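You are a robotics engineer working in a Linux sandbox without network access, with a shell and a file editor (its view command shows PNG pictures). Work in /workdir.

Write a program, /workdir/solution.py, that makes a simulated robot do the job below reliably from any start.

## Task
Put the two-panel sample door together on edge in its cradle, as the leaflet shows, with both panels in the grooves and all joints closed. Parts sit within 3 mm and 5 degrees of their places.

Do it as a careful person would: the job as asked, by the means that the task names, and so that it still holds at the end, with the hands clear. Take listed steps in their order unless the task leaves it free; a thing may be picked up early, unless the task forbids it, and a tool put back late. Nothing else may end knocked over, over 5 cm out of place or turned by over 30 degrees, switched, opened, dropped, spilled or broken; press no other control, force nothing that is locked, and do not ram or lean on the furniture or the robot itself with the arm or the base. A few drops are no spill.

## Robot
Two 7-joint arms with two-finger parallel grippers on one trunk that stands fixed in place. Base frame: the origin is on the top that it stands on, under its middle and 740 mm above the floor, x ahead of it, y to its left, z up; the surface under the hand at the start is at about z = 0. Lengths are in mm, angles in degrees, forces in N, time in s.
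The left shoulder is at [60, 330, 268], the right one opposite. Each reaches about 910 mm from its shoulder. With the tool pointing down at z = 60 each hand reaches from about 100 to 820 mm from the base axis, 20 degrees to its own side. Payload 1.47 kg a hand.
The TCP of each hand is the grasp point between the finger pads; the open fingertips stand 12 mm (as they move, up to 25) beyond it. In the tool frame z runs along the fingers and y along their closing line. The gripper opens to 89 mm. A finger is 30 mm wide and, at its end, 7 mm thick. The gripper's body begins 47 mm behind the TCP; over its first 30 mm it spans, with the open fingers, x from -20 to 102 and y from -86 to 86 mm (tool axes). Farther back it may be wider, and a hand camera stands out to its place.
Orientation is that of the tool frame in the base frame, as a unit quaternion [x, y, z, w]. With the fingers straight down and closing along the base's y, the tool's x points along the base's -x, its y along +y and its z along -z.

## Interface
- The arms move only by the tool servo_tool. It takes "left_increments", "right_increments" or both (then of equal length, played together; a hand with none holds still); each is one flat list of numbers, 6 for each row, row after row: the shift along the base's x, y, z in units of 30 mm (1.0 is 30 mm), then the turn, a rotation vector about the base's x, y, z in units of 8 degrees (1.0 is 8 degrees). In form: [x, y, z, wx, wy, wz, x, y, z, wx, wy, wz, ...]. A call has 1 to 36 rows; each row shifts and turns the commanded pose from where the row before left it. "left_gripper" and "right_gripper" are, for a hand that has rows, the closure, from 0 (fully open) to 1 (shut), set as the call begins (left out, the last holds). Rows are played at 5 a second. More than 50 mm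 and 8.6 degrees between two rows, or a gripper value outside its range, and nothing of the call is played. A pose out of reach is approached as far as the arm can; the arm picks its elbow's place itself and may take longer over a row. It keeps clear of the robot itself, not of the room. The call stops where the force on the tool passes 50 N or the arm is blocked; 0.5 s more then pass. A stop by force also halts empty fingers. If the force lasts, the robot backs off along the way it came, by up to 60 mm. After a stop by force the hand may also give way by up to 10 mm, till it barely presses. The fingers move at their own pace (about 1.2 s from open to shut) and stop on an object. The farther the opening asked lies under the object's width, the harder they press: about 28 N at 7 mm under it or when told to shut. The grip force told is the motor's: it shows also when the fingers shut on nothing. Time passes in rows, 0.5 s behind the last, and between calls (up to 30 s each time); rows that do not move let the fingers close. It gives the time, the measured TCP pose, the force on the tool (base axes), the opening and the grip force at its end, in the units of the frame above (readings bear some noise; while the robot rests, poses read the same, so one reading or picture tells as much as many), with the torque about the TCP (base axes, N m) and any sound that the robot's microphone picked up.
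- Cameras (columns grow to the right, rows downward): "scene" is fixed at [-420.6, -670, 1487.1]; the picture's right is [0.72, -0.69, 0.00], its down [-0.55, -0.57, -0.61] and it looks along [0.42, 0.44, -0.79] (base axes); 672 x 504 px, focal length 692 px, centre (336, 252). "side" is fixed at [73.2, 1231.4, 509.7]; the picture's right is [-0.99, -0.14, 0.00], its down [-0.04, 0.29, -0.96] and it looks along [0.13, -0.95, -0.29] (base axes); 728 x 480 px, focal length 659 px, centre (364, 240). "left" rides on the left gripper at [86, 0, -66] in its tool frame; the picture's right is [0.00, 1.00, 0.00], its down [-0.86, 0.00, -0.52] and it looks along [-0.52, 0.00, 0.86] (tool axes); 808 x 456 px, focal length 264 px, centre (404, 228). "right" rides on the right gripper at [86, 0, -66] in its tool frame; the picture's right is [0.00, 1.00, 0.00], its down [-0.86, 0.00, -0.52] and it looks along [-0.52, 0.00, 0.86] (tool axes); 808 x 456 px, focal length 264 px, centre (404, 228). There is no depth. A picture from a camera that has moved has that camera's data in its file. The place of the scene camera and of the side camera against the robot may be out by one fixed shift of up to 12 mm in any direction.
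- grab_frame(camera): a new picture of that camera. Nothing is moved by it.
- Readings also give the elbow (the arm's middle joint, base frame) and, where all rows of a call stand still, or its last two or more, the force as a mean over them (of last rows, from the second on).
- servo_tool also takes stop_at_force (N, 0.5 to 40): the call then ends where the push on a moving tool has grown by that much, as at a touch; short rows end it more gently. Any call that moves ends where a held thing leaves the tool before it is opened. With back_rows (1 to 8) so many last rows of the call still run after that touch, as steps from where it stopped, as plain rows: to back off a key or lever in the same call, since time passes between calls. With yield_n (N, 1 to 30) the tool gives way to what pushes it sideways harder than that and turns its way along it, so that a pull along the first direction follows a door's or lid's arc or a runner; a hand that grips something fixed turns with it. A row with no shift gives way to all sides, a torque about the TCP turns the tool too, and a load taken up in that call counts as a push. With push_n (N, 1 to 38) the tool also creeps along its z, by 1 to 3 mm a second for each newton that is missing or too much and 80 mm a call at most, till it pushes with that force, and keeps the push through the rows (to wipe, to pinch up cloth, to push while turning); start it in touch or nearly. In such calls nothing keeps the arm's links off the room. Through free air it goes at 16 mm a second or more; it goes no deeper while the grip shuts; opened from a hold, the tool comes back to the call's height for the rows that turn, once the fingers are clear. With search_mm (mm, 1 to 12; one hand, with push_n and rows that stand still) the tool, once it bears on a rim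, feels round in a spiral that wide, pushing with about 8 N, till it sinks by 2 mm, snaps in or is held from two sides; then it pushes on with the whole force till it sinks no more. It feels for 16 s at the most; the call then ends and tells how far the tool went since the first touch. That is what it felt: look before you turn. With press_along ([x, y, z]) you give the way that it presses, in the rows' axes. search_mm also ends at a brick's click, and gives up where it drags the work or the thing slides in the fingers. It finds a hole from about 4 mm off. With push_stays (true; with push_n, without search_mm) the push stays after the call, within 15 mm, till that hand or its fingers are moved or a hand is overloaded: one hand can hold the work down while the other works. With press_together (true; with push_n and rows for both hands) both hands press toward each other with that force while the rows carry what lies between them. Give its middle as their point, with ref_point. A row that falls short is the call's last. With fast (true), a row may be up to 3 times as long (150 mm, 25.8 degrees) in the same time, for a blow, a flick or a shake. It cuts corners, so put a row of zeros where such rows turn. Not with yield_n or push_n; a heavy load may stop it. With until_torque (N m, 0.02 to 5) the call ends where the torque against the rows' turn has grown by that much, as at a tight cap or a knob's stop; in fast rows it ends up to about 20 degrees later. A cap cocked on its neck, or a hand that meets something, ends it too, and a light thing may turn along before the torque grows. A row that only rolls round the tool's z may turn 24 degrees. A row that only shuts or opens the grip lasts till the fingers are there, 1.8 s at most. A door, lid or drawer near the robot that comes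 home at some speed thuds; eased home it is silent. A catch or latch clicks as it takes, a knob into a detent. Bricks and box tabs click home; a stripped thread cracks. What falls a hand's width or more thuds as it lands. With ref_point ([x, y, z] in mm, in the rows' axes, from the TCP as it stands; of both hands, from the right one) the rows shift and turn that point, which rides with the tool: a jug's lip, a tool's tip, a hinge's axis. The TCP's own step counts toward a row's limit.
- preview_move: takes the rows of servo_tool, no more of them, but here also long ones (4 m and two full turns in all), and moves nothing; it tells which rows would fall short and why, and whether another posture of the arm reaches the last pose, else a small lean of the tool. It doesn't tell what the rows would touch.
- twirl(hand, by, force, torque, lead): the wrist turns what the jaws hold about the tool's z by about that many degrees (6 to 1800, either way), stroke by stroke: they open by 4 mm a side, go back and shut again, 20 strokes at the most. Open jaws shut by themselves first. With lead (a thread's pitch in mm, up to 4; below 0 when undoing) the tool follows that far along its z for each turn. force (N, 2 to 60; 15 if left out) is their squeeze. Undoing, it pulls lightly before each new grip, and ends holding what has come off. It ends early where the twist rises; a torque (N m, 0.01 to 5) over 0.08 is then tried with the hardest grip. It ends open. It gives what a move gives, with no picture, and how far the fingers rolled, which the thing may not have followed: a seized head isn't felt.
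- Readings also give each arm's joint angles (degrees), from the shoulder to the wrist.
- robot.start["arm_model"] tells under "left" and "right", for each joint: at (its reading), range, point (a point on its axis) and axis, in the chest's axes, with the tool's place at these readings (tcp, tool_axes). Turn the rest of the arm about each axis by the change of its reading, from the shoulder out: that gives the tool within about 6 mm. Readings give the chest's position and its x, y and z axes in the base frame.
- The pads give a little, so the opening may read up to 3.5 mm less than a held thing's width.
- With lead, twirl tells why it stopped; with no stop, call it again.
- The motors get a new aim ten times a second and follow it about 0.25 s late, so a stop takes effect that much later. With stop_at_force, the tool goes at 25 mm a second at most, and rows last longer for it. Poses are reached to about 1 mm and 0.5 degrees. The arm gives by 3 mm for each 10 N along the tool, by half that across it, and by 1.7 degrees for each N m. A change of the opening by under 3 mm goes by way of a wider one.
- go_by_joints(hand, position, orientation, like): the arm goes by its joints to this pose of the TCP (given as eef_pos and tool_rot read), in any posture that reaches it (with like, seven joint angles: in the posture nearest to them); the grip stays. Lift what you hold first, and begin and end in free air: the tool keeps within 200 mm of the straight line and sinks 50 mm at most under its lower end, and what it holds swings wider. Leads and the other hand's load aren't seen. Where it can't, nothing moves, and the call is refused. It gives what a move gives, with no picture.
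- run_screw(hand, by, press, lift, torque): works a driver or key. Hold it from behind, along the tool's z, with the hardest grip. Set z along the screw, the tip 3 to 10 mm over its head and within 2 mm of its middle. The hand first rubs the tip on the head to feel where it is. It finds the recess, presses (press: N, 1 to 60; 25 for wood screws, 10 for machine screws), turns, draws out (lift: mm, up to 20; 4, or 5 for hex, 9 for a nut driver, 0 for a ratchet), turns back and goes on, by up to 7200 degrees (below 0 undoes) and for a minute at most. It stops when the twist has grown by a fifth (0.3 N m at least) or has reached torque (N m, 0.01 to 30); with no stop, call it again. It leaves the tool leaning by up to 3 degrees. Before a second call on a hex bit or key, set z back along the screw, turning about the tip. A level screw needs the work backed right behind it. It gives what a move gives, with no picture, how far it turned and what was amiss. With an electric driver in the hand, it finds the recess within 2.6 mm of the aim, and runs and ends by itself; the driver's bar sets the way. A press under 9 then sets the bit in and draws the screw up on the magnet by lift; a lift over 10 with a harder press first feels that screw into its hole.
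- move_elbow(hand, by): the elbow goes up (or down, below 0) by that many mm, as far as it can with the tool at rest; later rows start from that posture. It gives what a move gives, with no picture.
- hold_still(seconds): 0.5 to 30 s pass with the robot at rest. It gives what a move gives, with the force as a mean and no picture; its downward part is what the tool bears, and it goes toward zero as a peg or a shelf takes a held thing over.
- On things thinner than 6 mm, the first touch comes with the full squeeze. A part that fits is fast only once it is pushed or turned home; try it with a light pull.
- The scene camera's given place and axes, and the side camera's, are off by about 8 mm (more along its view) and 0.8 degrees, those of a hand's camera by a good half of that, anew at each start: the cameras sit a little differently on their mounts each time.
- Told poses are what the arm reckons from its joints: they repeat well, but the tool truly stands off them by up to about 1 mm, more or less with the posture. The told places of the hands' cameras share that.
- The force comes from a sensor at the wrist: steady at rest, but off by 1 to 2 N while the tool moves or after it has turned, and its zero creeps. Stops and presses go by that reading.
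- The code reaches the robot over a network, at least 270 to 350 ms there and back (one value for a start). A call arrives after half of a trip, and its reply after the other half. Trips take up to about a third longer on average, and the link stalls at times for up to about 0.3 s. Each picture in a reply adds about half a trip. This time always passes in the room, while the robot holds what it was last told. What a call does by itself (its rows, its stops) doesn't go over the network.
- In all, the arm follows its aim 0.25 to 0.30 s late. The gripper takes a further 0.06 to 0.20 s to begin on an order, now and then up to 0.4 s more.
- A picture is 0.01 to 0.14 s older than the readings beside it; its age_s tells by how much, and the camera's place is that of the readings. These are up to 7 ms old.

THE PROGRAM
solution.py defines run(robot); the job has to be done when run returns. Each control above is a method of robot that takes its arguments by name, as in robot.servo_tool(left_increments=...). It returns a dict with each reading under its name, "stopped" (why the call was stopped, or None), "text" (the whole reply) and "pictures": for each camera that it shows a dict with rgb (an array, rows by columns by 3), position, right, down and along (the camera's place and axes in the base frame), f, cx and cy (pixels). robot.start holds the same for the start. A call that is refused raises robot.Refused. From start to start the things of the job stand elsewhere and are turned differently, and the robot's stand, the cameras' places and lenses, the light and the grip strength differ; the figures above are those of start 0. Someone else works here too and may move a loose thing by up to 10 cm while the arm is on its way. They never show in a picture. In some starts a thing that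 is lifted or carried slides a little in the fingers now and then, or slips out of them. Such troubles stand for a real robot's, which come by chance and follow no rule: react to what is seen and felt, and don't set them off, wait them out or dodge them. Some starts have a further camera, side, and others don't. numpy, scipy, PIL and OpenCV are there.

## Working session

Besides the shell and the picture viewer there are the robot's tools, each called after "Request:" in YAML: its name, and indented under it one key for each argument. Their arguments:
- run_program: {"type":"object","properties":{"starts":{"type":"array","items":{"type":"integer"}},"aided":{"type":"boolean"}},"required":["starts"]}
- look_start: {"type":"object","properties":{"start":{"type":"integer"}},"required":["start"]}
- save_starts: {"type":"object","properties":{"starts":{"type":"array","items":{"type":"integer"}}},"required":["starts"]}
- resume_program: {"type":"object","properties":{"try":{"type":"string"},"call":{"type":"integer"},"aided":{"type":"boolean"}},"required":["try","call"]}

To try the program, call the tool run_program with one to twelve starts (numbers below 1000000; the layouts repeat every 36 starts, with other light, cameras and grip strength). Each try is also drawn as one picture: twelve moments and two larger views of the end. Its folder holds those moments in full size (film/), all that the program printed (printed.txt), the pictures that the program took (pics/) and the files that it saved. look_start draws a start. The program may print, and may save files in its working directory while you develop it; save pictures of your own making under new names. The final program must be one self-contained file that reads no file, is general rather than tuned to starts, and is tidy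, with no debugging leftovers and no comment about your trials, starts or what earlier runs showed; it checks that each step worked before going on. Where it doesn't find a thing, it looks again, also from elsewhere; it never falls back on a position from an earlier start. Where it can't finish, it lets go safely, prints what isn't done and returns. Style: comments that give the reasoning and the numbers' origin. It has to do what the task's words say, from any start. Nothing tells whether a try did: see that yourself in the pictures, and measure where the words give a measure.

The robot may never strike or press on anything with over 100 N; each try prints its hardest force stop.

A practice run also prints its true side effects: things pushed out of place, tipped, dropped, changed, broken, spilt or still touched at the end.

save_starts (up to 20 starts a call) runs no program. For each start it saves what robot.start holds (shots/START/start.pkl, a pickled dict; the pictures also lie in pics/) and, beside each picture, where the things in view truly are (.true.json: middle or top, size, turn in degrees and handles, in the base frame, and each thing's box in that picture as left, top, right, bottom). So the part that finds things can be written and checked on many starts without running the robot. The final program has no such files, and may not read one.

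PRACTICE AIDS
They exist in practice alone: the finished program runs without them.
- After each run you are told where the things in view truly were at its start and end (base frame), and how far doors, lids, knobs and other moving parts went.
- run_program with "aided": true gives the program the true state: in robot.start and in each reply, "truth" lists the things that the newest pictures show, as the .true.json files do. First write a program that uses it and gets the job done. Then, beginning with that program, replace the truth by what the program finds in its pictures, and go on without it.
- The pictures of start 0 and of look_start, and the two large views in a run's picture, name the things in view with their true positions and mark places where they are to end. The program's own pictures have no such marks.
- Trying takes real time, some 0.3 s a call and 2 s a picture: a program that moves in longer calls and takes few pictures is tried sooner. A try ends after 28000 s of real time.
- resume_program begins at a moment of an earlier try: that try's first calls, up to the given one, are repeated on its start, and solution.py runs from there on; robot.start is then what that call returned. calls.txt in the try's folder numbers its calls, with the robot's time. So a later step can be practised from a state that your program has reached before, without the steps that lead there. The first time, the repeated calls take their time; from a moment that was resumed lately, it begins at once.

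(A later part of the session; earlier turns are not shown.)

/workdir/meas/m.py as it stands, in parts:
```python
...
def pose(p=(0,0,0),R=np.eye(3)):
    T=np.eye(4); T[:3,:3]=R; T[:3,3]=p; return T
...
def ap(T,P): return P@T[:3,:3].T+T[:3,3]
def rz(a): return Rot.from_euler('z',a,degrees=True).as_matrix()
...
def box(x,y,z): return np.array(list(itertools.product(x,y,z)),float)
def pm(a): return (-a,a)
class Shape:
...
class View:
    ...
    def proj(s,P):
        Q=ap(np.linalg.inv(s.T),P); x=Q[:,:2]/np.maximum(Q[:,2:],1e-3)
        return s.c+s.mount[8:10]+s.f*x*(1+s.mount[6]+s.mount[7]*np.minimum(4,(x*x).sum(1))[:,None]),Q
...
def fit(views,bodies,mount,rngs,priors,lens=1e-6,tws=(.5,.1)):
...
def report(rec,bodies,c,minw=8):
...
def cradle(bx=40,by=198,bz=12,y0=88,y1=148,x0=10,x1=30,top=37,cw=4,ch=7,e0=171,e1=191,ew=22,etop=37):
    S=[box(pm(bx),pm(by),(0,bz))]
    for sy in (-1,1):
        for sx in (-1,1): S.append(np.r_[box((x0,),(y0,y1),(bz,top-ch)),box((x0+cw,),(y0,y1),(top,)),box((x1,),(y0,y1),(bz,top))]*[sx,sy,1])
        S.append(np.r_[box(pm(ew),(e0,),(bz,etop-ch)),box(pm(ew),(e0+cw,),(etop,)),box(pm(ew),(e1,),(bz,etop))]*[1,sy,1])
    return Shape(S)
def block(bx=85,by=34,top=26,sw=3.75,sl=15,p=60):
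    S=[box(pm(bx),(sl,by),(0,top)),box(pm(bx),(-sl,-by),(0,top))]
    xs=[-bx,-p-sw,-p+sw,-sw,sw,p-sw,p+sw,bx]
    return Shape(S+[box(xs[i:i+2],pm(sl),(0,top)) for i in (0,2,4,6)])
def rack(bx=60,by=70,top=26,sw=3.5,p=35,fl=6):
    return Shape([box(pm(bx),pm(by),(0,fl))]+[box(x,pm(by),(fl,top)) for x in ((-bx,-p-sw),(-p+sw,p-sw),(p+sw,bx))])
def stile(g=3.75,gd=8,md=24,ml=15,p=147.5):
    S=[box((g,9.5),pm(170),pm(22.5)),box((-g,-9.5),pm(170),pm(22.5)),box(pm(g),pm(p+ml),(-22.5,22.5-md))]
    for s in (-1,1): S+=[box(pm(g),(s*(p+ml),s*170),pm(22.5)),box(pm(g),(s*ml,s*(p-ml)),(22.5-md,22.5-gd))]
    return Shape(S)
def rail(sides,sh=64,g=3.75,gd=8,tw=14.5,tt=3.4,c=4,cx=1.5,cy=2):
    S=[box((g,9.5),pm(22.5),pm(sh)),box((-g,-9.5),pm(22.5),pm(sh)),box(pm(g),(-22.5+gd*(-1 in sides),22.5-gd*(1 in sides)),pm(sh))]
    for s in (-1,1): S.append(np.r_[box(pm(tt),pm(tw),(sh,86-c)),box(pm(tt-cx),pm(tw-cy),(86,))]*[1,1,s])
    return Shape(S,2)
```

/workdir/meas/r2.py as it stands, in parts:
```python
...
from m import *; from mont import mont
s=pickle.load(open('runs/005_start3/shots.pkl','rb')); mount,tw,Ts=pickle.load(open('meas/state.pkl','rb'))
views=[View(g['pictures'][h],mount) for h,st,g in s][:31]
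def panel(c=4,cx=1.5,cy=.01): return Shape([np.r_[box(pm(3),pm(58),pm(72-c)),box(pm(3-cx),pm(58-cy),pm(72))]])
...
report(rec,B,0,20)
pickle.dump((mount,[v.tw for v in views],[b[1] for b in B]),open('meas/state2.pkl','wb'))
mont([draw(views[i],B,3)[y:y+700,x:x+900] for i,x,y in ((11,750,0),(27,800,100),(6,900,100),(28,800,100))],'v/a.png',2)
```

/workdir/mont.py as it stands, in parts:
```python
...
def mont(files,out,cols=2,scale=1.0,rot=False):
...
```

View /workdir/v/a.png

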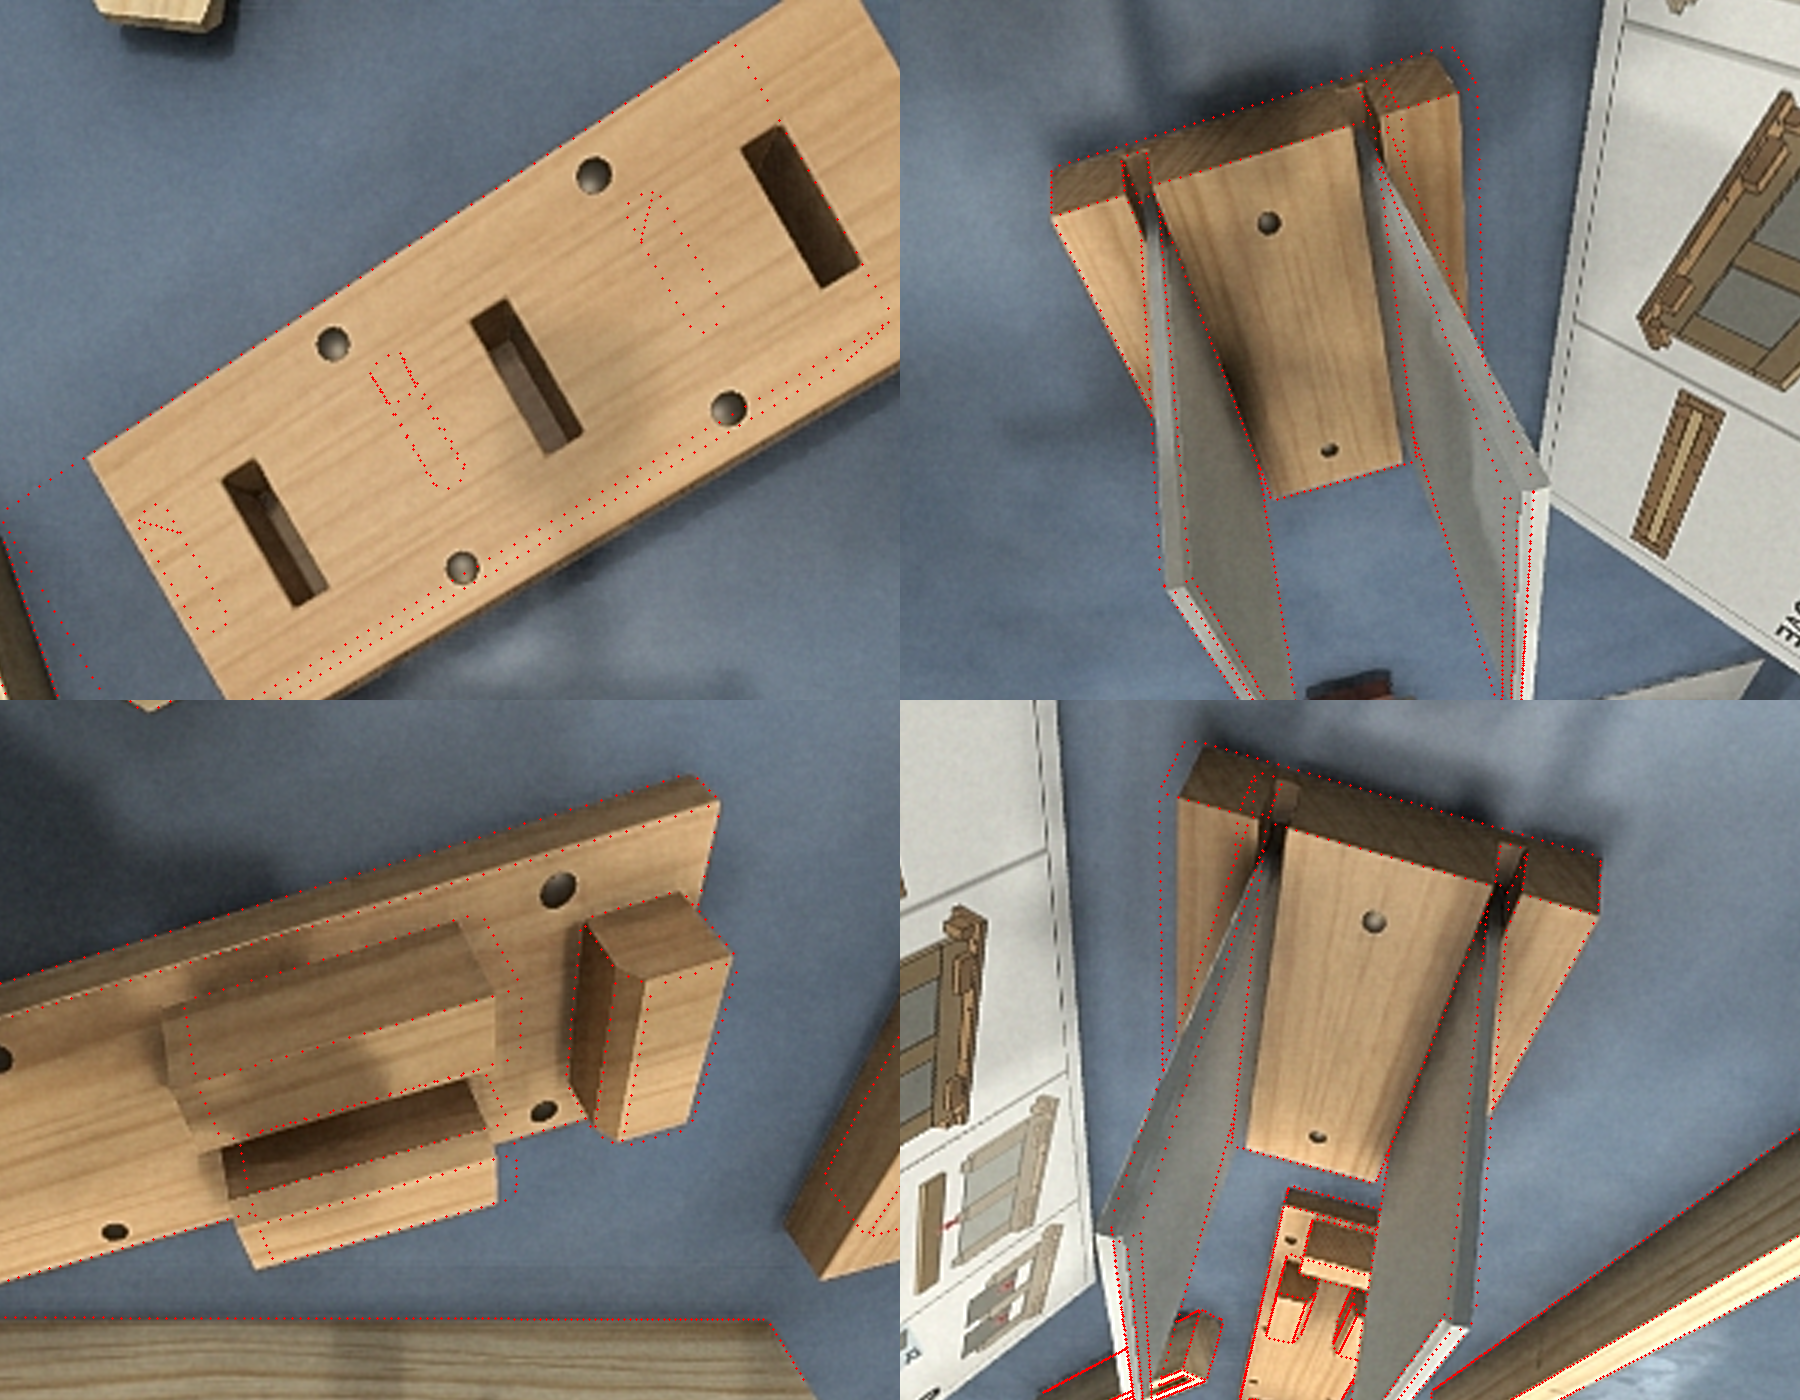

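```bash
cd /workdir; cat > meas/r3.py <<'EOF'
import sys; sys.path+=['.','meas']
from m import *; from mont import mont
s=pickle.load(open('runs/005_start3/shots.pkl','rb')); mount,tw,Ts=pickle.load(open('meas/state2.pkl','rb'))
allv=[View(g['pictures'][h],mount) for h,st,g in s]; views=allv[:31]
def panel(c=4,cx=1.3,cy=.01): return Shape([np.r_[box(pm(3),pm(58),pm(72-c)),box(pm(3-cx),pm(58-cy),pm(72))]])
ry=lambda a:Rot.from_euler('y',a,degrees=True).as_matrix()
B=[[cradle(bx=37.5,by=195,y0=85,y1=145,top=36,ch=6,cw=3,etop=34,e0=170.5,e1=190),pose((325,20,0))],[block(bx=90,by=35,p=60),pose((325,320,0))],[rack(bx=57.5,sw=3.7,p=32.5),pose((355,-300,0))],[stile(g=3.7),Ts[3]],[stile(g=3.7),Ts[4]],
 [rail([-1],sh=65,tt=3.3,cx=1.7),Ts[5]],[rail([],sh=65,tt=3.3,cx=1.7),Ts[6]],[panel(),pose((320,-300,78),ry(-2))],[panel(),pose((390,-300,78),ry(2))]]
e=1e-4
pr=[[3,3,e,e,e,.02]]*5+[[e,3,3,.02,e,e]]*2+[[3,3,.3,e,.02,.01]]*2
rec=fit(views,B,mount,[4,4,4,4,3,3,3,3],pr,tws=(.3,.05),lens=.01)
rec=fit(views,B,mount,[3,2,2,2,2,2],pr,tws=(.3,.05),lens=.01)
print(mount[:3],np.degrees(mount[3:6]),mount[6:]*[1000,1000,1,1], np.std([v.tw for v in views],0)*[1,1,1,57,57,57])
for b in B: print(b[1][:3,3],Rot.from_matrix(b[1][:3,:3]).as_rotvec(degrees=True))
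for c in (1,2,3,7): report(rec,B,c,20); print()
# gripper: rectify onto the tool's mid planes with a 20 mm grid
out=[]
for i,ax in ((31,0),(35,0),(33,1),(37,1),(38,1),(39,1)):
    st=s[i][1]; T=pose(st['left_eef_pos'],Rot.from_quat(st['left_tool_rot']).as_matrix())
    a,z=np.meshgrid(np.arange(-120,120,.5),np.arange(-320,40,.5)); P=np.zeros((a.size,3)); P[:,ax]=a.ravel(); P[:,2]=z.ravel()
    uv=allv[i].proj(ap(T,P))[0].reshape(*a.shape,2).astype(np.float32)
    im=(255*(np.clip(cv2.remap(allv[i].img,uv[...,0],uv[...,1],cv2.INTER_CUBIC),0,255)/255)**.6).astype(np.uint8)
    im[::40,::3]=(255,0,0); im[::3,::40]=(255,0,0); im[640]=(0,255,0); im[:,240]=(0,255,0); out.append(im)
mont(out,'v/a.png',3)
EOF
time python3 meas/r3.py
```

```text
median px 0.1837078332901001 41529
median px 0.17074944078922272 40413
[-0.89 -0.99  0.29] [ 0.05 -0.47  0.49] [1.   0.06 0.09 0.74] [0.1  0.13 0.16 0.03 0.02 0.03]
[324.75  19.96   0.  ] [0.04 0.   0.01]
[322.64 318.97  -0.  ] [0.02 0.   0.08]
[ 354.56 -299.66   -0.  ] [-0.   -0.   -0.02]
[474.03 147.75  22.5 ] [  0.02  -0.02 -28.14]
[ 194.46 -135.78   22.5 ] [179.57 -12.32   0.01]
[160.52 120.13   9.5 ] [-6.65 89.81  6.67]
[210.04 304.65   9.5 ] [ 77.9   63.32 -77.85]
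[ 319.58 -300.01   78.74] [ 0.   -1.78  0.01]
[ 389.08 -301.5    78.59] [-0.    2.21 -0.  ]
(-90..90 36.26 26.23)n425 (-90..90 -35.10 0.48)n363 (-90..90 -35.00 25.64)n613 (-4.39 -15..15 25.70)n46 (56.53 -15..15 25.87)n140

(-57.50 -70..70 0.29)n83 (-58..58 69.43 -0.20)n102 (-57.71 -70..70 25.48)n272 (-58..-36 -69.96 25.56)n29 (-58..-36 69.77 25.29)n51 (-35.77 -70..70 6.15)n21 (-35.81 -70..70 25.80)n47 (-35.84 69.86 6..26)n46 (-28.17 -70..70 6.14)n35 (-27.88 -70..70 25.64)n231 (-29..29 -69.91 25.49)n116 (-28.25 69.79 6..26)n31 (-29..29 69.64 25.32)n171 (27.97 -70..70 25.80)n326 (28.23 69.87 6..26)n32 (35.60 -70..70 6.15)n33 (35.90 -70..70 25.56)n71 (35.91 69.66 6..26)n38 (36..58 69.64 25.30)n43 (57.96 -70..70 25.53)n159 (57.87 69.84 6..26)n21

(3.48 -170..170 22.48)n1200 (4..10 -170.08 22.42)n28 (9.49 -169.93 -22..22)n92 (9.38 -170..170 -22.38)n150 (9.61 -170..170 22.52)n1293 (-9.44 -169.91 -22..22)n95 (-9.48 -170..170 -22.05)n431 (-9.56 -170..170 22.48)n1387 (-10..-4 -170.05 22.42)n29 (-9.39 169.88 -22..22)n52 (-3.55 -170..170 22.50)n1267 (-4.16 -162..162 -1.45)n32 (4.03 -162..162 -1.43)n22 (-4..4 -170.07 22.38)n27 (-3.84 -162.58 -22..22)n29 (-4..4 -162.46 22.52)n27 (-3.83 -132..-15 13.94)n190 (3.69 -132..-15 14.29)n270 (-3.89 15..132 14.06)n145 (3.65 15..132 14.57)n176

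(-1.82 -58.16 -68..68)n50 (-2.64 -58..58 69.14)n107 (-2.58 56.05 -68..68)n121 (-1.80 -58..58 71.89)n208 (2.05 -58..58 71.96)n203 (2.70 -58.20 -68..68)n96 (2.92 -58..58 68.54)n141 (2.66 58.32 -68..68)n149

real	0m6.263s
user	0m6.472s
sys	0m0.268s
```

View /workdir/v/a.png

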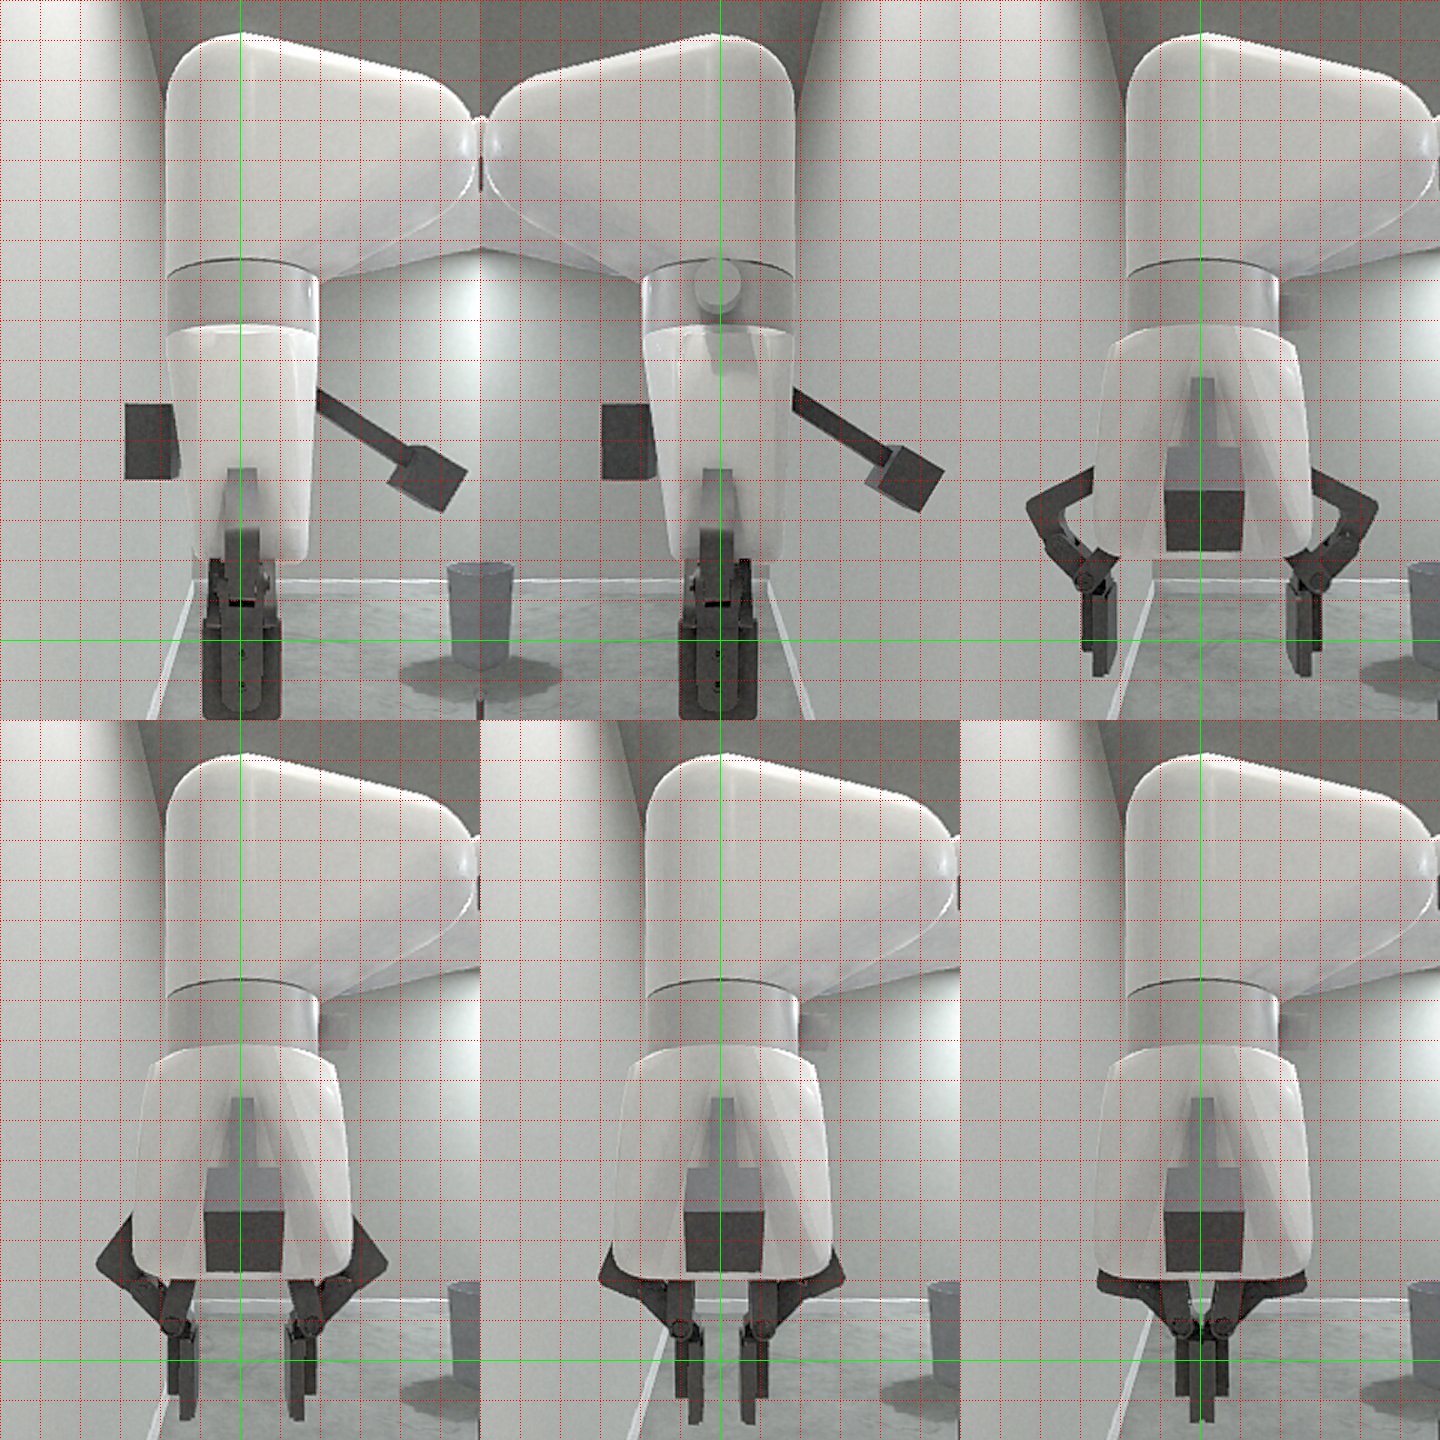

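```bash
cd /workdir
cat > meas/r4.py <<'EOF'
import sys; sys.path+=['.','meas']
from m import *; from mont import mont
import json
out=[]
for st,cam in ((10,'scene'),(2,'scene'),(0,'side'),(8,'scene')):
    d=pickle.load(open(f'shots/{st}/start.pkl','rb')); th=json.load(open(f'shots/{st}/pics/000_scene.true.json'))['things']
    v=View(d['pictures'][cam],np.zeros(10)); z=1.4
    im=cv2.resize(v.img.astype(np.uint8),None,fx=z,fy=z,interpolation=cv2.INTER_CUBIC)
    def line(P,c=(255,0,0)): cv2.polylines(im,[np.round(v.proj(np.array(P,float))[0]*z).astype(np.int32)],False,c,1)
    L=[t for t in th if t['name']=='leaflet'][0]; T=pose(L['centre'][:2]+[0],rz(L['yaw']+90))
    line(ap(T,np.array([[-96,-210,0],[-96,210,0],[40,210,265],[40,-210,265],[-96,-210,0],[96,-210,0],[96,210,0],[-96,210,0]])))
    p=th[6]['centre']; cx,cy=p[0]-65,p[1]+320
    line([[cx-385,cy-900,0],[cx-385,cy+630,0],[cx+375,cy+630,0],[cx+375,cy-900,0]],(0,255,0))
    line([[cx+400,cy+y,-740] for y in range(-1500,2000,100)],(0,255,255))
    a=np.linspace(0,6.29,30)
    for zz in (0,50,100): line(np.c_[45*np.cos(a)-10,45*np.sin(a),a*0+zz],(255,255,0))
    line([[-10,0,100],[-110,0,500],[-210,0,900]],(255,255,0))
    out.append(im)
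mont(out,'v/a.png',2)
EOF
python3 meas/r4.py
```

```text
(no output)
```

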